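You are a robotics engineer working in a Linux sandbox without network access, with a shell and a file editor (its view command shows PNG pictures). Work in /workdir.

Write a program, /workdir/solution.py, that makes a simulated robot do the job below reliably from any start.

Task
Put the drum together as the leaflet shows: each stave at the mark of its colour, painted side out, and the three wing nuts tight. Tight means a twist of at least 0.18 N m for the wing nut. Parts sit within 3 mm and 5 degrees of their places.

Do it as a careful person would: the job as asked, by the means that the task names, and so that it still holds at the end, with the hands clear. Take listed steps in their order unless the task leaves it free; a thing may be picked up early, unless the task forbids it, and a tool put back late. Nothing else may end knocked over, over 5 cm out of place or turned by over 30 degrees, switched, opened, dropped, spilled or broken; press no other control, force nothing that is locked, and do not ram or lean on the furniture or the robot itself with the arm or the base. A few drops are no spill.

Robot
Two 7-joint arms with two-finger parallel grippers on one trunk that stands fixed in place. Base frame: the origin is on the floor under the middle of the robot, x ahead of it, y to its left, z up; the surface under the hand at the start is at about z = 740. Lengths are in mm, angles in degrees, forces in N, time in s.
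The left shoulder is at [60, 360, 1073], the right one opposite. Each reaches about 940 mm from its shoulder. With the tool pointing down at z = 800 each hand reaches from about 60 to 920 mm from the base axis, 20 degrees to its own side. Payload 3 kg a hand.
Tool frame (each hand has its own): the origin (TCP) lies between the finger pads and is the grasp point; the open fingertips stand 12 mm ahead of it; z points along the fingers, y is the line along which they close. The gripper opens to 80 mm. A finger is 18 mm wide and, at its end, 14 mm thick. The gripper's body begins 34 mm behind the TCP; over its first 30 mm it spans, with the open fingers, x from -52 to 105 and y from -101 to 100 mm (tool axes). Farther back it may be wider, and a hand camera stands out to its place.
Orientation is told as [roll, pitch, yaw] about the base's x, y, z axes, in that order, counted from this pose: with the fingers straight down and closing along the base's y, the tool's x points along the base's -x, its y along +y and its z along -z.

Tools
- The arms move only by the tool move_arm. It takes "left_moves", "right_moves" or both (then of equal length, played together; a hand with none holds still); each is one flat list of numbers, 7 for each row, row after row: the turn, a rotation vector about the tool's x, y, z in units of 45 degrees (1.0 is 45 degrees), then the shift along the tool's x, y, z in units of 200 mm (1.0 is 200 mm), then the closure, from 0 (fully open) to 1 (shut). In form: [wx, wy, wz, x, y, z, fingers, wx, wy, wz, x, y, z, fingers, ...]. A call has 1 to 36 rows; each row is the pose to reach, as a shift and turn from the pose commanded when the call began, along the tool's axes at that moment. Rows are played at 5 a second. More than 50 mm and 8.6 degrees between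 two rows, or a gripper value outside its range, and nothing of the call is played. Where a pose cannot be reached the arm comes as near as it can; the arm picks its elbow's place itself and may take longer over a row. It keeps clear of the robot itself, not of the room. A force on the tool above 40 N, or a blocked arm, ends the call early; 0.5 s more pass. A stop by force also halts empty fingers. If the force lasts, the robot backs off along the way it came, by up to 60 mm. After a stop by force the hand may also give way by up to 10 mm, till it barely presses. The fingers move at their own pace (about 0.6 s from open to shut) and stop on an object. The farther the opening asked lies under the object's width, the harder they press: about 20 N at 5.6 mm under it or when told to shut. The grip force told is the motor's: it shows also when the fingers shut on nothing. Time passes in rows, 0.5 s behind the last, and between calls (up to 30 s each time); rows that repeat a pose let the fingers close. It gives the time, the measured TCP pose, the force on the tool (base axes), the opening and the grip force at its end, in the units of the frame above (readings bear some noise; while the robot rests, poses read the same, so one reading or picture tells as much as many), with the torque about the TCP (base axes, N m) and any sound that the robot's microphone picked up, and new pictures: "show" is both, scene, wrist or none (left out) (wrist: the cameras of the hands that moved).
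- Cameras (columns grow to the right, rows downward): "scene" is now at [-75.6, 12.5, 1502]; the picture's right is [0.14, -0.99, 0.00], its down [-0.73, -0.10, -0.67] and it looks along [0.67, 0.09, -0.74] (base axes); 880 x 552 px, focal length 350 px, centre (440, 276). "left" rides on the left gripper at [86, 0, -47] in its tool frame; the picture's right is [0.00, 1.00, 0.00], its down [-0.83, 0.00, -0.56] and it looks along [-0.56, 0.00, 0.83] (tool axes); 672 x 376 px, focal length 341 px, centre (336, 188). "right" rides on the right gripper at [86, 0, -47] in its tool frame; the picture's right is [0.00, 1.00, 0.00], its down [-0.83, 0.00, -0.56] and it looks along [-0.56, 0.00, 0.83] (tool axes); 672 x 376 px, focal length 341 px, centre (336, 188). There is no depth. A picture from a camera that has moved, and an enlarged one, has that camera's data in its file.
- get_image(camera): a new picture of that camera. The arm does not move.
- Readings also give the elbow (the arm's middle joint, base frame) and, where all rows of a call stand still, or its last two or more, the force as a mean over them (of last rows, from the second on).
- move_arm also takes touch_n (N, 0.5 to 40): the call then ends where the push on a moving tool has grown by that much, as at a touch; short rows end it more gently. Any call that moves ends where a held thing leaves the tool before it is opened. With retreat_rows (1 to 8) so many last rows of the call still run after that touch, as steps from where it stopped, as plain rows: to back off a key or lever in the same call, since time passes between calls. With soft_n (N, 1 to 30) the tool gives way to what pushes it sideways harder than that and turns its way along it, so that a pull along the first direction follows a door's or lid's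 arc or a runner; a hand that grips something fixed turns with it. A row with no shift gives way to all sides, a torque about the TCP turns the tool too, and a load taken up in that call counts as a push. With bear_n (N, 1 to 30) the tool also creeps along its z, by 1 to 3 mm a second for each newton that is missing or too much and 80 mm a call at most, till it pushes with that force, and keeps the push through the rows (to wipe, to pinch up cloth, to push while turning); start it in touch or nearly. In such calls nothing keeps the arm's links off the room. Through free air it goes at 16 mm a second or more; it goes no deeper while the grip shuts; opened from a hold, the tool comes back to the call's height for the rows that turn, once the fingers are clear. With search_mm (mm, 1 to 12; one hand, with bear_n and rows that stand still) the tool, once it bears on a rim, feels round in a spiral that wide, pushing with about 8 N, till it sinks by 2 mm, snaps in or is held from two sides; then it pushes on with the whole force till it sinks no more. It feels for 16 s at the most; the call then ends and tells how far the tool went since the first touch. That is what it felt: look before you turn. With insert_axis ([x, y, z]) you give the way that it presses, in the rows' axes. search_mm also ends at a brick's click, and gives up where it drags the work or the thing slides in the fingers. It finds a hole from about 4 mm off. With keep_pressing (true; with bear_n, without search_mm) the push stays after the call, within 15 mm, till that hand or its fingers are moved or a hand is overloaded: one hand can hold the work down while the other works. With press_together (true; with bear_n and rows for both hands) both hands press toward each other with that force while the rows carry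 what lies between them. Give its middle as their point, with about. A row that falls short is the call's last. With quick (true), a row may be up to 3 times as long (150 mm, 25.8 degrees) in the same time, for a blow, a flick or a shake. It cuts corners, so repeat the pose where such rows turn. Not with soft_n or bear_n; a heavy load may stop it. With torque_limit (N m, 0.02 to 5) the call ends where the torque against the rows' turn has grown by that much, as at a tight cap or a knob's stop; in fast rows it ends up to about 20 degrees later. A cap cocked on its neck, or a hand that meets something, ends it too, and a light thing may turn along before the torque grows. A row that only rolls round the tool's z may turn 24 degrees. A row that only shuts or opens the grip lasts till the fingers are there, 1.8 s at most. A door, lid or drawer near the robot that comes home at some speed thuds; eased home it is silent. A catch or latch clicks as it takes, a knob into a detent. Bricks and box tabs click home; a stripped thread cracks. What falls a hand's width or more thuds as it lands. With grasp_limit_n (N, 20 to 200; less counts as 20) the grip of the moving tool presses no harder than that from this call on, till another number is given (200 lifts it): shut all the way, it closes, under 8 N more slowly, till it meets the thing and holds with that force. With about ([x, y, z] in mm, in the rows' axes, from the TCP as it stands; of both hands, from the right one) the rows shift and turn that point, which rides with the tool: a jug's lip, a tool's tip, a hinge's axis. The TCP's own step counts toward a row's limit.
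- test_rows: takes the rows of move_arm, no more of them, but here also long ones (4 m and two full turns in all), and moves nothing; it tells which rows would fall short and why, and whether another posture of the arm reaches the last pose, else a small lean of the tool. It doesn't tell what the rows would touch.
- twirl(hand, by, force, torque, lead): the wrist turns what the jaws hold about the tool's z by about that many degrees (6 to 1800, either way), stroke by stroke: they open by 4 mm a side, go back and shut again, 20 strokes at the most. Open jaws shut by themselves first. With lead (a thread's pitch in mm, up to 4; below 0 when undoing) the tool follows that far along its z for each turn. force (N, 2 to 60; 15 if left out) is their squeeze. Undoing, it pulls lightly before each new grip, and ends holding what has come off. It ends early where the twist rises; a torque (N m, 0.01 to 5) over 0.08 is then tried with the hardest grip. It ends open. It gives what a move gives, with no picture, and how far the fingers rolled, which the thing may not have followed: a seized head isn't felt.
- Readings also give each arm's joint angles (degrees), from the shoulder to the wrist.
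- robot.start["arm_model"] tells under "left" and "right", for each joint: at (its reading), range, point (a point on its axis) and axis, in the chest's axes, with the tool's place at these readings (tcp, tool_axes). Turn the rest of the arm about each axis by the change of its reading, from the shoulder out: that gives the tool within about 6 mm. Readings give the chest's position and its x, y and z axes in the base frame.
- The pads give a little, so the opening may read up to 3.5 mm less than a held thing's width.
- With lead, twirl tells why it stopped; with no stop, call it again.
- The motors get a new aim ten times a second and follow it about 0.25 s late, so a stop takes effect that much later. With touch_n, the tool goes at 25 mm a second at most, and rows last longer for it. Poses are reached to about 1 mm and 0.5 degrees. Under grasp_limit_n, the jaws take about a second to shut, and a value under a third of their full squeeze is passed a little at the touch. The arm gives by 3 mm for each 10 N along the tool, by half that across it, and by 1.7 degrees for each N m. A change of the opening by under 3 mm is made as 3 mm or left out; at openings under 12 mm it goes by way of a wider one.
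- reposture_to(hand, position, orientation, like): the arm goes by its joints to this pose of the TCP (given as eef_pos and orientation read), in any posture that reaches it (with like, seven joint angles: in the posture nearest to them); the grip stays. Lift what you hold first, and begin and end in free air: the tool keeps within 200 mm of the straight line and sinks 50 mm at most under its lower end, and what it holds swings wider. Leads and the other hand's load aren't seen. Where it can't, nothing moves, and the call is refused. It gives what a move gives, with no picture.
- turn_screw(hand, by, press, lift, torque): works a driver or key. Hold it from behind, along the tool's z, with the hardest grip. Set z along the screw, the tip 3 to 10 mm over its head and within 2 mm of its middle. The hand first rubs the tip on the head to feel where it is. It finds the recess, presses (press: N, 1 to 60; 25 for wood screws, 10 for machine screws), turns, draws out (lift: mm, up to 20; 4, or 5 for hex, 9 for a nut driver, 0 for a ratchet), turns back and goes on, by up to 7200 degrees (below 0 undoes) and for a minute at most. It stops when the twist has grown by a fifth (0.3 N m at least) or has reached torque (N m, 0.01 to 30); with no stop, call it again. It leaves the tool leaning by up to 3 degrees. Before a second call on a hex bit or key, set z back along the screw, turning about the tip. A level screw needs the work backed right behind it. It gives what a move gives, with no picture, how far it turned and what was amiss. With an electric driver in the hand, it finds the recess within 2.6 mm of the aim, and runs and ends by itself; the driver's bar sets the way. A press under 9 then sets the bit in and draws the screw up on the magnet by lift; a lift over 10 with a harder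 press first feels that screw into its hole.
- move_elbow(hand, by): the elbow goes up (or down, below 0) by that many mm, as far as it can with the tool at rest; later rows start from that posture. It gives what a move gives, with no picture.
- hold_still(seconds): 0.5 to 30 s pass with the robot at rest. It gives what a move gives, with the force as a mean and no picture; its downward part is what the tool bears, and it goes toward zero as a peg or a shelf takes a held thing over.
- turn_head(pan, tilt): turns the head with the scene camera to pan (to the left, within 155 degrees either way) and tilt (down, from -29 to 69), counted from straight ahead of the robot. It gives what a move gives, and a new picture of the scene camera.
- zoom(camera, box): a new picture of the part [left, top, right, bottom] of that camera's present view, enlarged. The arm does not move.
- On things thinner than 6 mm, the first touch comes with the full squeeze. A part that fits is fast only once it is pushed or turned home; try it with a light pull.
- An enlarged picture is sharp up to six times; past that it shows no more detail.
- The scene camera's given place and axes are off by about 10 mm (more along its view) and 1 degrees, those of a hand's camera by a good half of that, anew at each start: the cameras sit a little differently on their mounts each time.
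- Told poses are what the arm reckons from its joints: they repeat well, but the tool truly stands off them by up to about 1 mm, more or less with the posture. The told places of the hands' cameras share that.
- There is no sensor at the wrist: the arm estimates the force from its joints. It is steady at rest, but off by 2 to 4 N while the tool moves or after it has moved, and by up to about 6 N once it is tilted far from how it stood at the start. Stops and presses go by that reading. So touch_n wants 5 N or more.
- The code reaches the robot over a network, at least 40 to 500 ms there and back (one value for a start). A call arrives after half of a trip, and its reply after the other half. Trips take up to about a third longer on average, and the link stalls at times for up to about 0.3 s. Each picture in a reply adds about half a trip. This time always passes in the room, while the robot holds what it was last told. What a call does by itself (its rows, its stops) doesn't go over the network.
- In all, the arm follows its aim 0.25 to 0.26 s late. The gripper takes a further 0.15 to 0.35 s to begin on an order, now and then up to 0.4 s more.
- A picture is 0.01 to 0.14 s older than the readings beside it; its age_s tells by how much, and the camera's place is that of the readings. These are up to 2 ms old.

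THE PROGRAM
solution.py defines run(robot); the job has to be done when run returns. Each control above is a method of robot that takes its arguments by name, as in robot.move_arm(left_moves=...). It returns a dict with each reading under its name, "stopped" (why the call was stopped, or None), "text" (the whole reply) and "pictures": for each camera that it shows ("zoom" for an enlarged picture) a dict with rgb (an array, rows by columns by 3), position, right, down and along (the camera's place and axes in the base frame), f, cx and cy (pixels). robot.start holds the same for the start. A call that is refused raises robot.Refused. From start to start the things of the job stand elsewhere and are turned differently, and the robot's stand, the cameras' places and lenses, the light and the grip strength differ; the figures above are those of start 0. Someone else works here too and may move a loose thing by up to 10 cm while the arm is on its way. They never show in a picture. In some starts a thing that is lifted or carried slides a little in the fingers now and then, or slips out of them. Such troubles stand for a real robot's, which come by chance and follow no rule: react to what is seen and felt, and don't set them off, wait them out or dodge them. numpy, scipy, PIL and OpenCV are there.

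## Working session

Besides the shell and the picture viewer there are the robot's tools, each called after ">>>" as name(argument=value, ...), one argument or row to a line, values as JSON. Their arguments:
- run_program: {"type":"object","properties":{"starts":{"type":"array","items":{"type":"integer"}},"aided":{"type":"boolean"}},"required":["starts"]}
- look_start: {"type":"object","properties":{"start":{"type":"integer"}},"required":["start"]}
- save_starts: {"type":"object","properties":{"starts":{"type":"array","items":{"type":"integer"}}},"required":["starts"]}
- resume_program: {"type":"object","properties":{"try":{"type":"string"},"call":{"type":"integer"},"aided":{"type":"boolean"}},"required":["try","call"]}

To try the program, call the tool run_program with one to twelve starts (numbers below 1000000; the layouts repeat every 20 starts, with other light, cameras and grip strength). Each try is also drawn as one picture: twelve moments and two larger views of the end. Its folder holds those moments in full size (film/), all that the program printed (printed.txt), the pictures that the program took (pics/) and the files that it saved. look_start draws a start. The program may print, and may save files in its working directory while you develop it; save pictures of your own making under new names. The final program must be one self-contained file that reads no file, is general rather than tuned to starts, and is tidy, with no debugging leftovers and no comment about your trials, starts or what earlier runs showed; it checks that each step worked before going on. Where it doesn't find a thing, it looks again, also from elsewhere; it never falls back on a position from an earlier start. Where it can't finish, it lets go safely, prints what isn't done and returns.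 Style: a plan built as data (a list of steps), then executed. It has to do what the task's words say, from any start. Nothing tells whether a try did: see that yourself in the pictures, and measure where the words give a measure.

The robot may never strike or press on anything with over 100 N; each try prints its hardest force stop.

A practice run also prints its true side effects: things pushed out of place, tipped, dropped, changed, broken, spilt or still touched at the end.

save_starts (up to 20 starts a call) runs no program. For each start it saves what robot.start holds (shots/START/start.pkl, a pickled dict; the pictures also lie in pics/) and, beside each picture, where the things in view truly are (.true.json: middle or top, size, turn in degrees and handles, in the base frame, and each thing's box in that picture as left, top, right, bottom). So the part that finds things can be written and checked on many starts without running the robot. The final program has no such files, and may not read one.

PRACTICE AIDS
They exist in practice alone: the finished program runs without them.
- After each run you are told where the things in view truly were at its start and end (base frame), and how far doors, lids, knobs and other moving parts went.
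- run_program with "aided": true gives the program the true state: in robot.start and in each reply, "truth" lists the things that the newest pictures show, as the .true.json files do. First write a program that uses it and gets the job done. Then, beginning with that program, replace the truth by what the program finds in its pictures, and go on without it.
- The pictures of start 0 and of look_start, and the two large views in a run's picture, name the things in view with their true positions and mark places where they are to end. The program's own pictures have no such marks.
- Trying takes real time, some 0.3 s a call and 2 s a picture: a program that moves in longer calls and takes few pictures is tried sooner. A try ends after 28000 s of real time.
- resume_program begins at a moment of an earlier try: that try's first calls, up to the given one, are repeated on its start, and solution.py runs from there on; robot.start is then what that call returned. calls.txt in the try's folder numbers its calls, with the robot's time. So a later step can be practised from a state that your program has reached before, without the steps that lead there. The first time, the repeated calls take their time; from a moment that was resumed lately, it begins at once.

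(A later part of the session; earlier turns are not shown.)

>>> run_program(
  starts=[100,101,102,103,104,105,106,107,108,109],
)

```text
start 100: the program ran to its end; ended at 42 s after 26 calls; force stops 0; side effects: none; picture: runs/041_start100/film.png
truly, at the start (base frame, mm): drum base middle [644.0, 5.0, 840.0], turned -90.0 degrees; red stave middle [709.0, 332.0, 814.0], turned -89.0 degrees; white stave middle [757.0, 255.0, 814.0], turned -89.0 degrees; blue stave middle [805.0, 178.0, 814.0], turned -89.0 degrees; red stave middle [759.0, 177.0, 814.0], turned -89.0 degrees; white stave middle [801.0, 334.0, 814.0], turned -89.0 degrees; blue stave middle [711.0, 254.0, 814.0], turned -89.0 degrees; red stave middle [803.0, 256.0, 814.0], turned -89.0 degrees; white stave middle [713.0, 176.0, 814.0], turned -89.0 degrees; blue stave middle [755.0, 333.0, 814.0], turned -89.0 degrees; bearing ring middle [538.0, -213.0, 750.0], turned -95.0 degrees; drum head middle [754.0, -229.0, 751.0], turned -95.0 degrees; tension hoop middle [544.0, 266.0, 748.0], turned -60.0 degrees; buffer middle [421.0, -178.0, 746.0], turned -21.0 degrees; buffer middle [482.0, 12.0, 746.0], turned -109.0 degrees; buffer middle [473.0, -97.0, 746.0], turned 31.0 degrees
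truly, at the end (base frame, mm): drum base middle [644.0, 5.0, 840.0], turned -90.0 degrees; red stave middle [709.0, 332.0, 814.0], turned -89.0 degrees; white stave middle [757.0, 255.0, 814.0], turned -89.0 degrees; blue stave middle [805.0, 178.0, 814.0], turned -89.0 degrees; red stave middle [759.0, 177.0, 814.0], turned -89.0 degrees; white stave middle [801.0, 334.0, 814.0], turned -89.0 degrees; blue stave middle [711.0, 254.0, 814.0], turned -89.0 degrees; red stave middle [803.0, 256.0, 814.0], turned -89.0 degrees; white stave middle [713.0, 176.0, 814.0], turned -89.0 degrees; blue stave middle [755.0, 333.0, 814.0], turned -89.0 degrees; bearing ring middle [538.0, -213.0, 750.0], turned -95.0 degrees; drum head middle [754.0, -229.0, 751.0], turned -95.0 degrees; tension hoop middle [544.0, 266.0, 748.0], turned -60.0 degrees; buffer middle [421.0, -178.0, 746.0], turned -21.0 degrees; buffer middle [482.0, 12.0, 746.0], turned -109.0 degrees; buffer middle [473.0, -97.0, 746.0], turned 31.0 degrees

start 101: the program ran to its end; ended at 41 s after 24 calls; force stops 0; side effects: none; picture: runs/041_start101/film.png
truly, at the start (base frame, mm): drum base middle [598.0, 55.0, 840.0], turned -90.0 degrees; red stave middle [635.0, 384.0, 814.0], turned -92.0 degrees; white stave middle [678.0, 304.0, 814.0], turned -92.0 degrees; blue stave middle [721.0, 225.0, 814.0], turned -92.0 degrees; red stave middle [676.0, 226.0, 814.0], turned -92.0 degrees; white stave middle [727.0, 381.0, 814.0], turned -92.0 degrees; blue stave middle [632.0, 306.0, 814.0], turned -92.0 degrees; red stave middle [724.0, 303.0, 814.0], turned -92.0 degrees; white stave middle [630.0, 228.0, 814.0], turned -92.0 degrees; blue stave middle [681.0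, 382.0, 814.0], turned -92.0 degrees; bearing ring middle [477.0, -169.0, 750.0], turned 93.0 degrees; drum head middle [675.0, -150.0, 751.0], turned -90.0 degrees; tension hoop middle [483.0, 323.0, 748.0], turned -90.0 degrees; buffer middle [482.0, -291.0, 746.0], turned -161.0 degrees; buffer middle [401.0, -306.0, 746.0], turned -173.0 degrees; buffer middle [523.0, -333.0, 746.0], turned 19.0 degrees
truly, at the end (base frame, mm): drum base middle [598.0, 55.0, 840.0], turned -90.0 degrees; red stave middle [635.0, 384.0, 814.0], turned -92.0 degrees; white stave middle [678.0, 304.0, 814.0], turned -92.0 degrees; blue stave middle [721.0, 225.0, 814.0], turned -92.0 degrees; red stave middle [676.0, 226.0, 814.0], turned -92.0 degrees; white stave middle [727.0, 381.0, 814.0], turned -92.0 degrees; blue stave middle [632.0, 306.0, 814.0], turned -92.0 degrees; red stave middle [724.0, 303.0, 814.0], turned -92.0 degrees; white stave middle [630.0, 228.0, 814.0], turned -92.0 degrees; blue stave middle [681.0, 382.0, 814.0], turned -92.0 degrees; bearing ring middle [477.0, -169.0, 750.0], turned 93.0 degrees; drum head middle [675.0, -150.0, 751.0], turned -90.0 degrees; tension hoop middle [483.0, 323.0, 748.0], turned -90.0 degrees; buffer middle [482.0, -291.0, 746.0], turned -161.0 degrees; buffer middle [401.0, -306.0, 746.0], turned -173.0 degrees; buffer middle [523.0, -333.0, 746.0], turned 19.0 degrees

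start 102: the program ran to its end; ended at 45 s after 26 calls; force stops 0; side effects: none; picture: runs/041_start102/film.png
truly, at the start (base frame, mm): drum base middle [644.0, 5.0, 840.0], turned -90.0 degrees; red stave middle [662.0, 339.0, 814.0], turned -88.0 degrees; white stave middle [710.0, 263.0, 814.0], turned -88.0 degrees; blue stave middle [759.0, 187.0, 814.0], turned -88.0 degrees; red stave middle [713.0, 185.0, 814.0], turned -88.0 degrees; white stave middle [754.0, 342.0, 814.0], turned -88.0 degrees; blue stave middle [664.0, 261.0, 814.0], turned -88.0 degrees; red stave middle [756.0, 265.0, 814.0], turned -88.0 degrees; white stave middle [667.0, 183.0, 814.0], turned -88.0 degrees; blue stave middle [708.0, 341.0, 814.0], turned -88.0 degrees; bearing ring middle [509.0, -199.0, 750.0], turned -92.0 degrees; drum head middle [725.0, -200.0, 751.0], turned -90.0 degrees; tension hoop middle [551.0, 268.0, 748.0], turned -65.0 degrees; buffer middle [689.0, -380.0, 746.0], turned -172.0 degrees; buffer middle [619.0, -331.0, 746.0], turned -56.0 degrees; buffer middle [459.0, 31.0, 746.0], turned 85.0 degrees
truly, at the end (base frame, mm): drum base middle [644.0, 5.0, 840.0], turned -90.0 degrees; red stave middle [662.0, 339.0, 814.0], turned -88.0 degrees; white stave middle [710.0, 263.0, 814.0], turned -88.0 degrees; blue stave middle [759.0, 187.0, 814.0], turned -88.0 degrees; red stave middle [713.0, 185.0, 814.0], turned -88.0 degrees; white stave middle [754.0, 342.0, 814.0], turned -88.0 degrees; blue stave middle [664.0, 261.0, 814.0], turned -88.0 degrees; red stave middle [756.0, 265.0, 814.0], turned -88.0 degrees; white stave middle [667.0, 183.0, 814.0], turned -88.0 degrees; blue stave middle [708.0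, 341.0, 814.0], turned -88.0 degrees; bearing ring middle [509.0, -199.0, 750.0], turned -92.0 degrees; drum head middle [725.0, -200.0, 751.0], turned -90.0 degrees; tension hoop middle [551.0, 268.0, 748.0], turned -65.0 degrees; buffer middle [689.0, -380.0, 746.0], turned -172.0 degrees; buffer middle [619.0, -331.0, 746.0], turned -56.0 degrees; buffer middle [459.0, 31.0, 746.0], turned 85.0 degrees

start 103: the program ran to its end; ended at 44 s after 24 calls; force stops 0; side effects: none; picture: runs/041_start103/film.png
truly, at the start (base frame, mm): drum base middle [644.0, 5.0, 840.0], turned -90.0 degrees; red stave middle [672.0, 350.0, 814.0], turned -100.0 degrees; white stave middle [703.0, 265.0, 814.0], turned -100.0 degrees; blue stave middle [735.0, 180.0, 814.0], turned -100.0 degrees; red stave middle [690.0, 188.0, 814.0], turned -100.0 degrees; white stave middle [762.0, 334.0, 814.0], turned -100.0 degrees; blue stave middle [658.0, 273.0, 814.0], turned -100.0 degrees; red stave middle [749.0, 257.0, 814.0], turned -100.0 degrees; white stave middle [645.0, 196.0, 814.0], turned -100.0 degrees; blue stave middle [717.0, 342.0, 814.0], turned -100.0 degrees; bearing ring middle [536.0, -220.0, 750.0], turned -179.0 degrees; drum head middle [725.0, -200.0, 751.0], turned -90.0 degrees; tension hoop middle [544.0, 267.0, 748.0], turned -60.0 degrees; buffer middle [461.0, -354.0, 746.0], turned -69.0 degrees; buffer middle [419.0, -261.0, 746.0], turned -5.0 degrees; buffer middle [853.0, -296.0, 746.0], turned 162.0 degrees
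truly, at the end (base frame, mm): drum base middle [644.0, 5.0, 840.0], turned -90.0 degrees; red stave middle [672.0, 350.0, 814.0], turned -100.0 degrees; white stave middle [703.0, 265.0, 814.0], turned -100.0 degrees; blue stave middle [735.0, 180.0, 814.0], turned -100.0 degrees; red stave middle [690.0, 188.0, 814.0], turned -100.0 degrees; white stave middle [762.0, 334.0, 814.0], turned -100.0 degrees; blue stave middle [658.0, 273.0, 814.0], turned -100.0 degrees; red stave middle [749.0, 257.0, 814.0], turned -100.0 degrees; white stave middle [645.0, 196.0, 814.0], turned -100.0 degrees; blue stave middle [717.0, 342.0, 814.0], turned -100.0 degrees; bearing ring middle [536.0, -220.0, 750.0], turned -179.0 degrees; drum head middle [725.0, -200.0, 751.0], turned -90.0 degrees; tension hoop middle [544.0, 267.0, 748.0], turned -60.0 degrees; buffer middle [461.0, -354.0, 746.0], turned -69.0 degrees; buffer middle [419.0, -261.0, 746.0], turned -5.0 degrees; buffer middle [853.0, -296.0, 746.0], turned 162.0 degrees

start 104: the program ran to its end; ended at 45 s after 26 calls; force stops 0; side effects: none; picture: runs/041_start104/film.png
truly, at the start (base frame, mm): drum base middle [576.0, 108.0, 840.0], turned 4.0 degrees; red stave middle [658.0, 425.0, 814.0], turned -86.0 degrees; white stave middle [709.0, 350.0, 814.0], turned -86.0 degrees; blue stave middle [761.0, 276.0, 814.0], turned -86.0 degrees; red stave middle [715.0, 272.0, 814.0], turned -86.0 degrees; white stave middle [750.0, 431.0, 814.0], turned -86.0 degrees; blue stave middle [664.0, 347.0, 814.0], turned -86.0 degrees; red stave middle [755.0, 353.0, 814.0], turned -86.0 degrees; white stave middle [669.0, 269.0, 814.0], turned -86.0 degrees; blue stave middle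 [704.0, 428.0, 814.0], turned -86.0 degrees; bearing ring middle [513.0, -131.0, 750.0], turned -82.0 degrees; drum head middle [709.0, -111.0, 751.0], turned -93.0 degrees; tension hoop middle [508.0, 364.0, 748.0], turned 5.0 degrees; buffer middle [483.0, -259.0, 746.0], turned -51.0 degrees; buffer middle [527.0, -274.0, 746.0], turned -11.0 degrees; buffer middle [597.0, -264.0, 746.0], turned 176.0 degrees
truly, at the end (base frame, mm): drum base middle [576.0, 108.0, 840.0], turned 4.0 degrees; red stave middle [658.0, 425.0, 814.0], turned -86.0 degrees; white stave middle [709.0, 350.0, 814.0], turned -86.0 degrees; blue stave middle [761.0, 276.0, 814.0], turned -86.0 degrees; red stave middle [715.0, 272.0, 814.0], turned -86.0 degrees; white stave middle [750.0, 431.0, 814.0], turned -86.0 degrees; blue stave middle [664.0, 347.0, 814.0], turned -86.0 degrees; red stave middle [755.0, 353.0, 814.0], turned -86.0 degrees; white stave middle [669.0, 269.0, 814.0], turned -86.0 degrees; blue stave middle [704.0, 428.0, 814.0], turned -86.0 degrees; bearing ring middle [513.0, -131.0, 750.0], turned -82.0 degrees; drum head middle [709.0, -111.0, 751.0], turned -93.0 degrees; tension hoop middle [508.0, 364.0, 748.0], turned 5.0 degrees; buffer middle [483.0, -259.0, 746.0], turned -51.0 degrees; buffer middle [527.0, -274.0, 746.0], turned -11.0 degrees; buffer middle [597.0, -264.0, 746.0], turned 176.0 degrees

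start 105: the program ran to its end; ended at 42 s after 26 calls; force stops 0; side effects: none; picture: runs/041_start105/film.png
truly, at the start (base frame, mm): drum base middle [644.0, 5.0, 840.0], turned -90.0 degrees; red stave middle [714.0, 356.0, 814.0], turned -87.0 degrees; white stave middle [764.0, 281.0, 814.0], turned -87.0 degrees; blue stave middle [815.0, 205.0, 814.0], turned -87.0 degrees; red stave middle [769.0, 203.0, 814.0], turned -87.0 degrees; white stave middle [806.0, 361.0, 814.0], turned -87.0 degrees; blue stave middle [718.0, 278.0, 814.0], turned -87.0 degrees; red stave middle [810.0, 283.0, 814.0], turned -87.0 degrees; white stave middle [723.0, 200.0, 814.0], turned -87.0 degrees; blue stave middle [760.0, 359.0, 814.0], turned -87.0 degrees; bearing ring middle [525.0, -210.0, 750.0], turned -90.0 degrees; drum head middle [712.0, -200.0, 751.0], turned 1.0 degrees; tension hoop middle [544.0, 267.0, 748.0], turned -60.0 degrees; buffer middle [506.0, -331.0, 746.0], turned 77.0 degrees; buffer middle [583.0, -321.0, 746.0], turned -165.0 degrees; buffer middle [571.0, -361.0, 746.0], turned -162.0 degrees
truly, at the end (base frame, mm): drum base middle [644.0, 5.0, 840.0], turned -90.0 degrees; red stave middle [714.0, 356.0, 814.0], turned -87.0 degrees; white stave middle [764.0, 281.0, 814.0], turned -87.0 degrees; blue stave middle [815.0, 205.0, 814.0], turned -87.0 degrees; red stave middle [769.0, 203.0, 814.0], turned -87.0 degrees; white stave middle [806.0, 361.0, 814.0], turned -87.0 degrees; blue stave middle [718.0, 278.0, 814.0], turned -87.0 degrees; red stave middle [810.0, 283.0, 814.0], turned -87.0 degrees; white stave middle [723.0, 200.0, 814.0], turned -87.0 degrees; blue stave middle [760.0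, 359.0, 814.0], turned -87.0 degrees; bearing ring middle [525.0, -210.0, 750.0], turned -90.0 degrees; drum head middle [712.0, -200.0, 751.0], turned 1.0 degrees; tension hoop middle [544.0, 267.0, 748.0], turned -60.0 degrees; buffer middle [506.0, -331.0, 746.0], turned 77.0 degrees; buffer middle [583.0, -321.0, 746.0], turned -165.0 degrees; buffer middle [571.0, -361.0, 746.0], turned -162.0 degrees

start 106: the program ran to its end; ended at 49 s after 24 calls; force stops 0; side effects: none; picture: runs/041_start106/film.png
truly, at the start (base frame, mm): drum base middle [594.0, 155.0, 840.0], turned -90.0 degrees; red stave middle [630.0, 484.0, 814.0], turned -99.0 degrees; white stave middle [663.0, 400.0, 814.0], turned -99.0 degrees; blue stave middle [695.0, 316.0, 814.0], turned -99.0 degrees; red stave middle [650.0, 323.0, 814.0], turned -99.0 degrees; white stave middle [721.0, 470.0, 814.0], turned -99.0 degrees; blue stave middle [617.0, 407.0, 814.0], turned -99.0 degrees; red stave middle [708.0, 393.0, 814.0], turned -99.0 degrees; white stave middle [605.0, 331.0, 814.0], turned -99.0 degrees; blue stave middle [675.0, 477.0, 814.0], turned -99.0 degrees; bearing ring middle [481.0, -42.0, 750.0], turned -91.0 degrees; drum head middle [675.0, -50.0, 751.0], turned -90.0 degrees; tension hoop middle [494.0, 416.0, 748.0], turned -60.0 degrees; buffer middle [368.0, -99.0, 746.0], turned -19.0 degrees; buffer middle [529.0, -175.0, 746.0], turned -11.0 degrees; buffer middle [485.0, -177.0, 746.0], turned 71.0 degrees
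truly, at the end (base frame, mm): drum base middle [594.0, 155.0, 840.0], turned -90.0 degrees; red stave middle [630.0, 484.0, 814.0], turned -99.0 degrees; white stave middle [663.0, 400.0, 814.0], turned -99.0 degrees; blue stave middle [695.0, 316.0, 814.0], turned -99.0 degrees; red stave middle [650.0, 323.0, 814.0], turned -99.0 degrees; white stave middle [721.0, 470.0, 814.0], turned -99.0 degrees; blue stave middle [617.0, 407.0, 814.0], turned -99.0 degrees; red stave middle [708.0, 393.0, 814.0], turned -99.0 degrees; white stave middle [605.0, 331.0, 814.0], turned -99.0 degrees; blue stave middle [675.0, 477.0, 814.0], turned -99.0 degrees; bearing ring middle [481.0, -42.0, 750.0], turned -91.0 degrees; drum head middle [675.0, -50.0, 751.0], turned -90.0 degrees; tension hoop middle [494.0, 416.0, 748.0], turned -60.0 degrees; buffer middle [368.0, -99.0, 746.0], turned -19.0 degrees; buffer middle [529.0, -175.0, 746.0], turned -11.0 degrees; buffer middle [485.0, -177.0, 746.0], turned 71.0 degrees

start 107: the program ran to its end; ended at 40 s after 24 calls; force stops 0; side effects: none; picture: runs/041_start107/film.png
truly, at the start (base frame, mm): drum base middle [634.0, 9.0, 840.0], turned -88.0 degrees; red stave middle [688.0, 351.0, 814.0], turned -84.0 degrees; white stave middle [742.0, 279.0, 814.0], turned -84.0 degrees; blue stave middle [797.0, 206.0, 814.0], turned -84.0 degrees; red stave middle [751.0, 201.0, 814.0], turned -84.0 degrees; white stave middle [779.0, 361.0, 814.0], turned -84.0 degrees; blue stave middle [696.0, 273.0, 814.0], turned -84.0 degrees; red stave middle [788.0, 284.0, 814.0], turned -84.0 degrees; white stave middle [705.0, 196.0, 814.0], turned -84.0 degrees; blue stave middle [733.0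, 356.0, 814.0], turned -84.0 degrees; bearing ring middle [528.0, -200.0, 750.0], turned 174.0 degrees; drum head middle [723.0, -208.0, 751.0], turned -91.0 degrees; tension hoop middle [537.0, 289.0, 748.0], turned -93.0 degrees; buffer middle [702.0, -336.0, 746.0], turned 180.0 degrees; buffer middle [762.0, -326.0, 746.0], turned 159.0 degrees; buffer middle [455.0, -342.0, 746.0], turned -172.0 degrees
truly, at the end (base frame, mm): drum base middle [634.0, 9.0, 840.0], turned -88.0 degrees; red stave middle [688.0, 351.0, 814.0], turned -84.0 degrees; white stave middle [742.0, 279.0, 814.0], turned -84.0 degrees; blue stave middle [797.0, 206.0, 814.0], turned -84.0 degrees; red stave middle [751.0, 201.0, 814.0], turned -84.0 degrees; white stave middle [779.0, 361.0, 814.0], turned -84.0 degrees; blue stave middle [696.0, 273.0, 814.0], turned -84.0 degrees; red stave middle [788.0, 284.0, 814.0], turned -84.0 degrees; white stave middle [705.0, 196.0, 814.0], turned -84.0 degrees; blue stave middle [733.0, 356.0, 814.0], turned -84.0 degrees; bearing ring middle [528.0, -200.0, 750.0], turned 174.0 degrees; drum head middle [723.0, -208.0, 751.0], turned -91.0 degrees; tension hoop middle [537.0, 289.0, 748.0], turned -93.0 degrees; buffer middle [702.0, -336.0, 746.0], turned 180.0 degrees; buffer middle [762.0, -326.0, 746.0], turned 159.0 degrees; buffer middle [455.0, -342.0, 746.0], turned -172.0 degrees

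start 108: the program ran to its end; ended at 48 s after 26 calls; force stops 0; side effects: none; picture: runs/041_start108/film.png
truly, at the start (base frame, mm): drum base middle [644.0, 5.0, 840.0], turned -90.0 degrees; red stave middle [693.0, 340.0, 814.0], turned -97.0 degrees; white stave middle [729.0, 257.0, 814.0], turned -97.0 degrees; blue stave middle [764.0, 174.0, 814.0], turned -97.0 degrees; red stave middle [718.0, 180.0, 814.0], turned -97.0 degrees; white stave middle [784.0, 328.0, 814.0], turned -97.0 degrees; blue stave middle [683.0, 263.0, 814.0], turned -97.0 degrees; red stave middle [774.0, 251.0, 814.0], turned -97.0 degrees; white stave middle [673.0, 186.0, 814.0], turned -97.0 degrees; blue stave middle [739.0, 334.0, 814.0], turned -97.0 degrees; bearing ring middle [535.0, -199.0, 750.0], turned -85.0 degrees; drum head middle [725.0, -200.0, 751.0], turned -90.0 degrees; tension hoop middle [544.0, 267.0, 748.0], turned -60.0 degrees; buffer middle [537.0, -321.0, 746.0], turned -121.0 degrees; buffer middle [483.0, -360.0, 746.0], turned -167.0 degrees; buffer middle [696.0, -384.0, 746.0], turned 42.0 degrees
truly, at the end (base frame, mm): drum base middle [644.0, 5.0, 840.0], turned -90.0 degrees; red stave middle [693.0, 340.0, 814.0], turned -97.0 degrees; white stave middle [729.0, 257.0, 814.0], turned -97.0 degrees; blue stave middle [764.0, 174.0, 814.0], turned -97.0 degrees; red stave middle [718.0, 180.0, 814.0], turned -97.0 degrees; white stave middle [784.0, 328.0, 814.0], turned -97.0 degrees; blue stave middle [683.0, 263.0, 814.0], turned -97.0 degrees; red stave middle [774.0, 251.0, 814.0], turned -97.0 degrees; white stave middle [673.0, 186.0, 814.0], turned -97.0 degrees; blue stave middle [739.0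, 334.0, 814.0], turned -97.0 degrees; bearing ring middle [535.0, -199.0, 750.0], turned -85.0 degrees; drum head middle [725.0, -200.0, 751.0], turned -90.0 degrees; tension hoop middle [544.0, 267.0, 748.0], turned -60.0 degrees; buffer middle [537.0, -321.0, 746.0], turned -121.0 degrees; buffer middle [483.0, -360.0, 746.0], turned -167.0 degrees; buffer middle [696.0, -384.0, 746.0], turned 42.0 degrees

start 109: the program ran to its end; ended at 44 s after 29 calls; force stops 0; side effects: none; picture: runs/041_start109/film.png
truly, at the start (base frame, mm): drum base middle [583.0, 109.0, 840.0], turned -92.0 degrees; red stave middle [645.0, 437.0, 814.0], turned -98.0 degrees; white stave middle [680.0, 354.0, 814.0], turned -98.0 degrees; blue stave middle [715.0, 270.0, 814.0], turned -98.0 degrees; red stave middle [669.0, 276.0, 814.0], turned -98.0 degrees; white stave middle [736.0, 424.0, 814.0], turned -98.0 degrees; blue stave middle [634.0, 360.0, 814.0], turned -98.0 degrees; red stave middle [725.0, 347.0, 814.0], turned -98.0 degrees; white stave middle [624.0, 283.0, 814.0], turned -98.0 degrees; blue stave middle [691.0, 431.0, 814.0], turned -98.0 degrees; bearing ring middle [457.0, -108.0, 750.0], turned -98.0 degrees; drum head middle [675.0, -100.0, 751.0], turned -90.0 degrees; tension hoop middle [494.0, 367.0, 748.0], turned -60.0 degrees; buffer middle [535.0, -235.0, 746.0], turned -28.0 degrees; buffer middle [736.0, -260.0, 746.0], turned -64.0 degrees; buffer middle [466.0, -258.0, 746.0], turned 75.0 degrees
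truly, at the end (base frame, mm): drum base middle [583.0, 109.0, 840.0], turned -92.0 degrees; red stave middle [645.0, 437.0, 814.0], turned -98.0 degrees; white stave middle [680.0, 354.0, 814.0], turned -98.0 degrees; blue stave middle [715.0, 270.0, 814.0], turned -98.0 degrees; red stave middle [669.0, 276.0, 814.0], turned -98.0 degrees; white stave middle [736.0, 424.0, 814.0], turned -98.0 degrees; blue stave middle [634.0, 360.0, 814.0], turned -98.0 degrees; red stave middle [725.0, 347.0, 814.0], turned -98.0 degrees; white stave middle [624.0, 283.0, 814.0], turned -98.0 degrees; blue stave middle [691.0, 431.0, 814.0], turned -98.0 degrees; bearing ring middle [457.0, -108.0, 750.0], turned -98.0 degrees; drum head middle [675.0, -100.0, 751.0], turned -90.0 degrees; tension hoop middle [494.0, 367.0, 748.0], turned -60.0 degrees; buffer middle [535.0, -235.0, 746.0], turned -28.0 degrees; buffer middle [736.0, -260.0, 746.0], turned -64.0 degrees; buffer middle [466.0, -258.0, 746.0], turned 75.0 degrees
```

>>> run_program(
  starts=[110,111,112,113,114,115,116,117,118,119],
)

```text
start 110: the program ran to its end; ended at 38 s after 24 calls; force stops 0; side effects: none; picture: runs/042_start110/film.png
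truly, at the start (base frame, mm): drum base middle [654.0, 110.0, 840.0], turned -89.0 degrees; red stave middle [716.0, 449.0, 814.0], turned -105.0 degrees; white stave middle [740.0, 362.0, 814.0], turned -105.0 degrees; blue stave middle [764.0, 275.0, 814.0], turned -105.0 degrees; red stave middle [720.0, 287.0, 814.0], turned -105.0 degrees; white stave middle [805.0, 425.0, 814.0], turned -105.0 degrees; blue stave middle [696.0, 374.0, 814.0], turned -105.0 degrees; red stave middle [784.0, 350.0, 814.0], turned -105.0 degrees; white stave middle [675.0, 299.0, 814.0], turned -105.0 degrees; blue stave middle [760.0, 437.0, 814.0], turned -105.0 degrees; bearing ring middle [529.0, -94.0, 750.0], turned -93.0 degrees; drum head middle [729.0, -98.0, 751.0], turned -89.0 degrees; tension hoop middle [544.0, 367.0, 748.0], turned -60.0 degrees; buffer middle [448.0, 24.0, 746.0], turned 170.0 degrees; buffer middle [476.0, -234.0, 746.0], turned 58.0 degrees; buffer middle [625.0, -241.0, 746.0], turned 123.0 degrees
truly, at the end (base frame, mm): drum base middle [654.0, 110.0, 840.0], turned -89.0 degrees; red stave middle [716.0, 449.0, 814.0], turned -105.0 degrees; white stave middle [740.0, 362.0, 814.0], turned -105.0 degrees; blue stave middle [764.0, 275.0, 814.0], turned -105.0 degrees; red stave middle [720.0, 287.0, 814.0], turned -105.0 degrees; white stave middle [805.0, 425.0, 814.0], turned -105.0 degrees; blue stave middle [696.0, 374.0, 814.0], turned -105.0 degrees; red stave middle [784.0, 350.0, 814.0], turned -105.0 degrees; white stave middle [675.0, 299.0, 814.0], turned -105.0 degrees; blue stave middle [760.0, 437.0, 814.0], turned -105.0 degrees; bearing ring middle [529.0, -94.0, 750.0], turned -93.0 degrees; drum head middle [729.0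, -98.0, 751.0], turned -89.0 degrees; tension hoop middle [544.0, 367.0, 748.0], turned -60.0 degrees; buffer middle [448.0, 24.0, 746.0], turned 170.0 degrees; buffer middle [476.0, -234.0, 746.0], turned 58.0 degrees; buffer middle [625.0, -241.0, 746.0], turned 123.0 degrees

start 111: the program ran to its end; ended at 50 s after 26 calls; force stops 0; side effects: none; picture: runs/042_start111/film.png
truly, at the start (base frame, mm): drum base middle [694.0, 55.0, 840.0], turned -90.0 degrees; red stave middle [713.0, 392.0, 814.0], turned -97.0 degrees; white stave middle [750.0, 309.0, 814.0], turned -97.0 degrees; blue stave middle [786.0, 226.0, 814.0], turned -97.0 degrees; red stave middle [741.0, 232.0, 814.0], turned -97.0 degrees; white stave middle [805.0, 381.0, 814.0], turned -97.0 degrees; blue stave middle [704.0, 314.0, 814.0], turned -97.0 degrees; red stave middle [795.0, 304.0, 814.0], turned -97.0 degrees; white stave middle [695.0, 237.0, 814.0], turned -97.0 degrees; blue stave middle [759.0, 386.0, 814.0], turned -97.0 degrees; bearing ring middle [574.0, -151.0, 750.0], turned -84.0 degrees; drum head middle [769.0, -155.0, 751.0], turned -93.0 degrees; tension hoop middle [594.0, 316.0, 748.0], turned -60.0 degrees; buffer middle [495.0, -294.0, 746.0], turned 142.0 degrees; buffer middle [579.0, -275.0, 746.0], turned -141.0 degrees; buffer middle [622.0, -272.0, 746.0], turned -170.0 degrees
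truly, at the end (base frame, mm): drum base middle [694.0, 55.0, 840.0], turned -90.0 degrees; red stave middle [713.0, 392.0, 814.0], turned -97.0 degrees; white stave middle [750.0, 309.0, 814.0], turned -97.0 degrees; blue stave middle [786.0, 226.0, 814.0], turned -97.0 degrees; red stave middle [741.0, 232.0, 814.0], turned -97.0 degrees; white stave middle [805.0, 381.0, 814.0], turned -97.0 degrees; blue stave middle [704.0, 314.0, 814.0], turned -97.0 degrees; red stave middle [795.0, 304.0, 814.0], turned -97.0 degrees; white stave middle [695.0, 237.0, 814.0], turned -97.0 degrees; blue stave middle [759.0, 386.0, 814.0], turned -97.0 degrees; bearing ring middle [574.0, -151.0, 750.0], turned -84.0 degrees; drum head middle [769.0, -155.0, 751.0], turned -93.0 degrees; tension hoop middle [594.0, 316.0, 748.0], turned -60.0 degrees; buffer middle [495.0, -294.0, 746.0], turned 142.0 degrees; buffer middle [579.0, -275.0, 746.0], turned -141.0 degrees; buffer middle [622.0, -272.0, 746.0], turned -170.0 degrees

start 112: the program ran to its end; ended at 46 s after 26 calls; force stops 0; side effects: none; picture: runs/042_start112/film.png
truly, at the start (base frame, mm): drum base middle [594.0, 55.0, 840.0], turned -90.0 degrees; red stave middle [687.0, 381.0, 814.0], turned -88.0 degrees; white stave middle [736.0, 305.0, 814.0], turned -88.0 degrees; blue stave middle [785.0, 228.0, 814.0], turned -88.0 degrees; red stave middle [739.0, 227.0, 814.0], turned -88.0 degrees; white stave middle [779.0, 384.0, 814.0], turned -88.0 degrees; blue stave middle [690.0, 303.0, 814.0], turned -88.0 degrees; red stave middle [782.0, 306.0, 814.0], turned -88.0 degrees; white stave middle [693.0, 225.0, 814.0], turned -88.0 degrees; blue stave middle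 [733.0, 382.0, 814.0], turned -88.0 degrees; bearing ring middle [475.0, -160.0, 750.0], turned -90.0 degrees; drum head middle [675.0, -150.0, 751.0], turned -90.0 degrees; tension hoop middle [483.0, 300.0, 748.0], turned 91.0 degrees; buffer middle [514.0, -318.0, 746.0], turned 67.0 degrees; buffer middle [365.0, -231.0, 746.0], turned -102.0 degrees; buffer middle [633.0, -308.0, 746.0], turned -51.0 degrees
truly, at the end (base frame, mm): drum base middle [594.0, 55.0, 840.0], turned -90.0 degrees; red stave middle [687.0, 381.0, 814.0], turned -88.0 degrees; white stave middle [736.0, 305.0, 814.0], turned -88.0 degrees; blue stave middle [785.0, 228.0, 814.0], turned -88.0 degrees; red stave middle [739.0, 227.0, 814.0], turned -88.0 degrees; white stave middle [779.0, 384.0, 814.0], turned -88.0 degrees; blue stave middle [690.0, 303.0, 814.0], turned -88.0 degrees; red stave middle [782.0, 306.0, 814.0], turned -88.0 degrees; white stave middle [693.0, 225.0, 814.0], turned -88.0 degrees; blue stave middle [733.0, 382.0, 814.0], turned -88.0 degrees; bearing ring middle [475.0, -160.0, 750.0], turned -90.0 degrees; drum head middle [675.0, -150.0, 751.0], turned -90.0 degrees; tension hoop middle [483.0, 300.0, 748.0], turned 91.0 degrees; buffer middle [514.0, -318.0, 746.0], turned 67.0 degrees; buffer middle [365.0, -231.0, 746.0], turned -102.0 degrees; buffer middle [633.0, -308.0, 746.0], turned -51.0 degrees

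start 113: the program ran to its end; ended at 47 s after 24 calls; force stops 0; side effects: none; picture: runs/042_start113/film.png
truly, at the start (base frame, mm): drum base middle [488.0, 62.0, 840.0], turned 90.0 degrees; red stave middle [615.0, 404.0, 814.0], turned -96.0 degrees; white stave middle [652.0, 321.0, 814.0], turned -96.0 degrees; blue stave middle [689.0, 239.0, 814.0], turned -96.0 degrees; red stave middle [644.0, 244.0, 814.0], turned -96.0 degrees; white stave middle [707.0, 394.0, 814.0], turned -96.0 degrees; blue stave middle [607.0, 327.0, 814.0], turned -96.0 degrees; red stave middle [698.0, 316.0, 814.0], turned -96.0 degrees; white stave middle [598.0, 249.0, 814.0], turned -96.0 degrees; blue stave middle [661.0, 399.0, 814.0], turned -96.0 degrees; bearing ring middle [461.0, -153.0, 750.0], turned 11.0 degrees; drum head middle [661.0, -153.0, 751.0], turned -92.0 degrees; tension hoop middle [494.0, 317.0, 748.0], turned -60.0 degrees; buffer middle [505.0, -305.0, 746.0], turned 108.0 degrees; buffer middle [390.0, -299.0, 746.0], turned 135.0 degrees; buffer middle [445.0, -311.0, 746.0], turned -100.0 degrees
truly, at the end (base frame, mm): drum base middle [488.0, 62.0, 840.0], turned 90.0 degrees; red stave middle [615.0, 404.0, 814.0], turned -96.0 degrees; white stave middle [652.0, 321.0, 814.0], turned -96.0 degrees; blue stave middle [689.0, 239.0, 814.0], turned -96.0 degrees; red stave middle [644.0, 244.0, 814.0], turned -96.0 degrees; white stave middle [707.0, 394.0, 814.0], turned -96.0 degrees; blue stave middle [607.0, 327.0, 814.0], turned -96.0 degrees; red stave middle [698.0, 316.0, 814.0], turned -96.0 degrees; white stave middle [598.0, 249.0, 814.0], turned -96.0 degrees; blue stave middle [661.0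, 399.0, 814.0], turned -96.0 degrees; bearing ring middle [461.0, -153.0, 750.0], turned 11.0 degrees; drum head middle [661.0, -153.0, 751.0], turned -92.0 degrees; tension hoop middle [494.0, 317.0, 748.0], turned -60.0 degrees; buffer middle [505.0, -305.0, 746.0], turned 108.0 degrees; buffer middle [390.0, -299.0, 746.0], turned 135.0 degrees; buffer middle [445.0, -311.0, 746.0], turned -100.0 degrees

start 114: the program ran to its end; ended at 41 s after 26 calls; force stops 0; side effects: none; picture: runs/042_start114/film.png
truly, at the start (base frame, mm): drum base middle [644.0, 5.0, 840.0], turned -90.0 degrees; red stave middle [667.0, 351.0, 814.0], turned -103.0 degrees; white stave middle [694.0, 265.0, 814.0], turned -103.0 degrees; blue stave middle [720.0, 178.0, 814.0], turned -103.0 degrees; red stave middle [676.0, 189.0, 814.0], turned -103.0 degrees; white stave middle [757.0, 330.0, 814.0], turned -103.0 degrees; blue stave middle [649.0, 275.0, 814.0], turned -103.0 degrees; red stave middle [738.0, 254.0, 814.0], turned -103.0 degrees; white stave middle [631.0, 200.0, 814.0], turned -103.0 degrees; blue stave middle [712.0, 341.0, 814.0], turned -103.0 degrees; bearing ring middle [534.0, -195.0, 750.0], turned -93.0 degrees; drum head middle [725.0, -200.0, 751.0], turned -90.0 degrees; tension hoop middle [544.0, 267.0, 748.0], turned -60.0 degrees; buffer middle [545.0, -354.0, 746.0], turned 163.0 degrees; buffer middle [454.0, 7.0, 746.0], turned 94.0 degrees; buffer middle [798.0, -351.0, 746.0], turned 3.0 degrees
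truly, at the end (base frame, mm): drum base middle [644.0, 5.0, 840.0], turned -90.0 degrees; red stave middle [667.0, 351.0, 814.0], turned -103.0 degrees; white stave middle [694.0, 265.0, 814.0], turned -103.0 degrees; blue stave middle [720.0, 178.0, 814.0], turned -103.0 degrees; red stave middle [676.0, 189.0, 814.0], turned -103.0 degrees; white stave middle [757.0, 330.0, 814.0], turned -103.0 degrees; blue stave middle [649.0, 275.0, 814.0], turned -103.0 degrees; red stave middle [738.0, 254.0, 814.0], turned -103.0 degrees; white stave middle [631.0, 200.0, 814.0], turned -103.0 degrees; blue stave middle [712.0, 341.0, 814.0], turned -103.0 degrees; bearing ring middle [534.0, -195.0, 750.0], turned -93.0 degrees; drum head middle [725.0, -200.0, 751.0], turned -90.0 degrees; tension hoop middle [544.0, 267.0, 748.0], turned -60.0 degrees; buffer middle [545.0, -354.0, 746.0], turned 163.0 degrees; buffer middle [454.0, 7.0, 746.0], turned 94.0 degrees; buffer middle [798.0, -351.0, 746.0], turned 3.0 degrees

start 115: the program ran to its end; ended at 41 s after 29 calls; force stops 0; side effects: none; picture: runs/042_start115/film.png
truly, at the start (base frame, mm): drum base middle [644.0, 105.0, 840.0], turned -90.0 degrees; red stave middle [664.0, 448.0, 814.0], turned -84.0 degrees; white stave middle [718.0, 376.0, 814.0], turned -84.0 degrees; blue stave middle [773.0, 304.0, 814.0], turned -84.0 degrees; red stave middle [727.0, 298.0, 814.0], turned -84.0 degrees; white stave middle [755.0, 459.0, 814.0], turned -84.0 degrees; blue stave middle [672.0, 371.0, 814.0], turned -84.0 degrees; red stave middle [764.0, 381.0, 814.0], turned -84.0 degrees; white stave middle [681.0, 293.0, 814.0], turned -84.0 degrees; blue stave middle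 [709.0, 453.0, 814.0], turned -84.0 degrees; bearing ring middle [534.0, -104.0, 750.0], turned -89.0 degrees; drum head middle [722.0, -104.0, 751.0], turned -86.0 degrees; tension hoop middle [540.0, 362.0, 748.0], turned -59.0 degrees; buffer middle [532.0, -219.0, 746.0], turned 132.0 degrees; buffer middle [516.0, 66.0, 746.0], turned -76.0 degrees; buffer middle [422.0, -204.0, 746.0], turned 179.0 degrees
truly, at the end (base frame, mm): drum base middle [644.0, 105.0, 840.0], turned -90.0 degrees; red stave middle [664.0, 448.0, 814.0], turned -84.0 degrees; white stave middle [718.0, 376.0, 814.0], turned -84.0 degrees; blue stave middle [773.0, 304.0, 814.0], turned -84.0 degrees; red stave middle [727.0, 298.0, 814.0], turned -84.0 degrees; white stave middle [755.0, 459.0, 814.0], turned -84.0 degrees; blue stave middle [672.0, 371.0, 814.0], turned -84.0 degrees; red stave middle [764.0, 381.0, 814.0], turned -84.0 degrees; white stave middle [681.0, 293.0, 814.0], turned -84.0 degrees; blue stave middle [709.0, 453.0, 814.0], turned -84.0 degrees; bearing ring middle [534.0, -104.0, 750.0], turned -89.0 degrees; drum head middle [722.0, -104.0, 751.0], turned -86.0 degrees; tension hoop middle [540.0, 362.0, 748.0], turned -59.0 degrees; buffer middle [532.0, -219.0, 746.0], turned 132.0 degrees; buffer middle [516.0, 66.0, 746.0], turned -76.0 degrees; buffer middle [422.0, -204.0, 746.0], turned 179.0 degrees

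start 116: the program ran to its end; ended at 40 s after 24 calls; force stops 0; side effects: none; picture: runs/042_start116/film.png
truly, at the start (base frame, mm): drum base middle [594.0, 55.0, 840.0], turned -90.0 degrees; red stave middle [619.0, 374.0, 814.0], turned -73.0 degrees; white stave middle [686.0, 314.0, 814.0], turned -73.0 degrees; blue stave middle [754.0, 253.0, 814.0], turned -73.0 degrees; red stave middle [710.0, 239.0, 814.0], turned -73.0 degrees; white stave middle [707.0, 402.0, 814.0], turned -73.0 degrees; blue stave middle [643.0, 300.0, 814.0], turned -73.0 degrees; red stave middle [730.0, 328.0, 814.0], turned -73.0 degrees; white stave middle [666.0, 226.0, 814.0], turned -73.0 degrees; blue stave middle [663.0, 388.0, 814.0], turned -73.0 degrees; bearing ring middle [418.0, -203.0, 750.0], turned 8.0 degrees; drum head middle [675.0, -150.0, 751.0], turned -90.0 degrees; tension hoop middle [494.0, 317.0, 748.0], turned -60.0 degrees; buffer middle [454.0, 52.0, 746.0], turned 152.0 degrees; buffer middle [559.0, -214.0, 746.0], turned -7.0 degrees; buffer middle [758.0, -14.0, 746.0], turned 81.0 degrees
truly, at the end (base frame, mm): drum base middle [594.0, 55.0, 840.0], turned -90.0 degrees; red stave middle [619.0, 374.0, 814.0], turned -73.0 degrees; white stave middle [686.0, 314.0, 814.0], turned -73.0 degrees; blue stave middle [754.0, 253.0, 814.0], turned -73.0 degrees; red stave middle [710.0, 239.0, 814.0], turned -73.0 degrees; white stave middle [707.0, 402.0, 814.0], turned -73.0 degrees; blue stave middle [643.0, 300.0, 814.0], turned -73.0 degrees; red stave middle [730.0, 328.0, 814.0], turned -73.0 degrees; white stave middle [666.0, 226.0, 814.0], turned -73.0 degrees; blue stave middle [663.0, 388.0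, 814.0], turned -73.0 degrees; bearing ring middle [418.0, -203.0, 750.0], turned 8.0 degrees; drum head middle [675.0, -150.0, 751.0], turned -90.0 degrees; tension hoop middle [494.0, 317.0, 748.0], turned -60.0 degrees; buffer middle [454.0, 52.0, 746.0], turned 152.0 degrees; buffer middle [559.0, -214.0, 746.0], turned -7.0 degrees; buffer middle [758.0, -14.0, 746.0], turned 81.0 degrees

start 117: the program ran to its end; ended at 44 s after 24 calls; force stops 0; side effects: none; picture: runs/042_start117/film.png
truly, at the start (base frame, mm): drum base middle [594.0, 55.0, 840.0], turned -90.0 degrees; red stave middle [647.0, 384.0, 814.0], turned -76.0 degrees; white stave middle [711.0, 320.0, 814.0], turned -76.0 degrees; blue stave middle [775.0, 256.0, 814.0], turned -76.0 degrees; red stave middle [731.0, 244.0, 814.0], turned -76.0 degrees; white stave middle [736.0, 407.0, 814.0], turned -76.0 degrees; blue stave middle [667.0, 309.0, 814.0], turned -76.0 degrees; red stave middle [756.0, 331.0, 814.0], turned -76.0 degrees; white stave middle [686.0, 233.0, 814.0], turned -76.0 degrees; blue stave middle [692.0, 396.0, 814.0], turned -76.0 degrees; bearing ring middle [458.0, -157.0, 750.0], turned -80.0 degrees; drum head middle [672.0, -159.0, 751.0], turned -87.0 degrees; tension hoop middle [494.0, 317.0, 748.0], turned -60.0 degrees; buffer middle [391.0, 5.0, 746.0], turned -178.0 degrees; buffer middle [394.0, 47.0, 746.0], turned 121.0 degrees; buffer middle [396.0, -312.0, 746.0], turned -49.0 degrees
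truly, at the end (base frame, mm): drum base middle [594.0, 55.0, 840.0], turned -90.0 degrees; red stave middle [647.0, 384.0, 814.0], turned -76.0 degrees; white stave middle [711.0, 320.0, 814.0], turned -76.0 degrees; blue stave middle [775.0, 256.0, 814.0], turned -76.0 degrees; red stave middle [731.0, 244.0, 814.0], turned -76.0 degrees; white stave middle [736.0, 407.0, 814.0], turned -76.0 degrees; blue stave middle [667.0, 309.0, 814.0], turned -76.0 degrees; red stave middle [756.0, 331.0, 814.0], turned -76.0 degrees; white stave middle [686.0, 233.0, 814.0], turned -76.0 degrees; blue stave middle [692.0, 396.0, 814.0], turned -76.0 degrees; bearing ring middle [458.0, -157.0, 750.0], turned -80.0 degrees; drum head middle [672.0, -159.0, 751.0], turned -87.0 degrees; tension hoop middle [494.0, 317.0, 748.0], turned -60.0 degrees; buffer middle [391.0, 5.0, 746.0], turned -178.0 degrees; buffer middle [394.0, 47.0, 746.0], turned 121.0 degrees; buffer middle [396.0, -312.0, 746.0], turned -49.0 degrees

start 118: the program ran to its end; ended at 38 s after 24 calls; force stops 0; side effects: none; picture: runs/042_start118/film.png
truly, at the start (base frame, mm): drum base middle [644.0, 105.0, 840.0], turned -90.0 degrees; red stave middle [657.0, 427.0, 814.0], turned -92.0 degrees; white stave middle [700.0, 347.0, 814.0], turned -92.0 degrees; blue stave middle [742.0, 267.0, 814.0], turned -92.0 degrees; red stave middle [696.0, 269.0, 814.0], turned -92.0 degrees; white stave middle [749.0, 423.0, 814.0], turned -92.0 degrees; blue stave middle [654.0, 349.0, 814.0], turned -92.0 degrees; red stave middle [746.0, 345.0, 814.0], turned -92.0 degrees; white stave middle [650.0, 271.0, 814.0], turned -92.0 degrees; blue stave middle [703.0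, 425.0, 814.0], turned -92.0 degrees; bearing ring middle [534.0, -101.0, 750.0], turned -87.0 degrees; drum head middle [725.0, -100.0, 751.0], turned -90.0 degrees; tension hoop middle [544.0, 367.0, 748.0], turned -60.0 degrees; buffer middle [535.0, -237.0, 746.0], turned -145.0 degrees; buffer middle [437.0, -247.0, 746.0], turned -148.0 degrees; buffer middle [486.0, -223.0, 746.0], turned 33.0 degrees
truly, at the end (base frame, mm): drum base middle [644.0, 105.0, 840.0], turned -90.0 degrees; red stave middle [657.0, 427.0, 814.0], turned -92.0 degrees; white stave middle [700.0, 347.0, 814.0], turned -92.0 degrees; blue stave middle [742.0, 267.0, 814.0], turned -92.0 degrees; red stave middle [696.0, 269.0, 814.0], turned -92.0 degrees; white stave middle [749.0, 423.0, 814.0], turned -92.0 degrees; blue stave middle [654.0, 349.0, 814.0], turned -92.0 degrees; red stave middle [746.0, 345.0, 814.0], turned -92.0 degrees; white stave middle [650.0, 271.0, 814.0], turned -92.0 degrees; blue stave middle [703.0, 425.0, 814.0], turned -92.0 degrees; bearing ring middle [534.0, -101.0, 750.0], turned -87.0 degrees; drum head middle [725.0, -100.0, 751.0], turned -90.0 degrees; tension hoop middle [544.0, 367.0, 748.0], turned -60.0 degrees; buffer middle [535.0, -237.0, 746.0], turned -145.0 degrees; buffer middle [437.0, -247.0, 746.0], turned -148.0 degrees; buffer middle [486.0, -223.0, 746.0], turned 33.0 degrees

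start 119: the program ran to its end; ended at 40 s after 24 calls; force stops 0; side effects: none; picture: runs/042_start119/film.png
truly, at the start (base frame, mm): drum base middle [594.0, 55.0, 840.0], turned -90.0 degrees; red stave middle [650.0, 390.0, 814.0], turned -92.0 degrees; white stave middle [692.0, 311.0, 814.0], turned -92.0 degrees; blue stave middle [735.0, 231.0, 814.0], turned -92.0 degrees; red stave middle [689.0, 233.0, 814.0], turned -92.0 degrees; white stave middle [742.0, 387.0, 814.0], turned -92.0 degrees; blue stave middle [647.0, 313.0, 814.0], turned -92.0 degrees; red stave middle [738.0, 309.0, 814.0], turned -92.0 degrees; white stave middle [643.0, 235.0, 814.0], turned -92.0 degrees; blue stave middle [696.0, 389.0, 814.0], turned -92.0 degrees; bearing ring middle [453.0, -211.0, 750.0], turned 111.0 degrees; drum head middle [675.0, -150.0, 751.0], turned -90.0 degrees; tension hoop middle [494.0, 317.0, 748.0], turned -60.0 degrees; buffer middle [388.0, -80.0, 746.0], turned 143.0 degrees; buffer middle [418.0, 21.0, 746.0], turned 156.0 degrees; buffer middle [597.0, -305.0, 746.0], turned -177.0 degrees
truly, at the end (base frame, mm): drum base middle [594.0, 55.0, 840.0], turned -90.0 degrees; red stave middle [650.0, 390.0, 814.0], turned -92.0 degrees; white stave middle [692.0, 311.0, 814.0], turned -92.0 degrees; blue stave middle [735.0, 231.0, 814.0], turned -92.0 degrees; red stave middle [689.0, 233.0, 814.0], turned -92.0 degrees; white stave middle [742.0, 387.0, 814.0], turned -92.0 degrees; blue stave middle [647.0, 313.0, 814.0], turned -92.0 degrees; red stave middle [738.0, 309.0, 814.0], turned -92.0 degrees; white stave middle [643.0, 235.0, 814.0], turned -92.0 degrees; blue stave middle [696.0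, 389.0, 814.0], turned -92.0 degrees; bearing ring middle [453.0, -211.0, 750.0], turned 111.0 degrees; drum head middle [675.0, -150.0, 751.0], turned -90.0 degrees; tension hoop middle [494.0, 317.0, 748.0], turned -60.0 degrees; buffer middle [388.0, -80.0, 746.0], turned 143.0 degrees; buffer middle [418.0, 21.0, 746.0], turned 156.0 degrees; buffer middle [597.0, -305.0, 746.0], turned -177.0 degrees
```

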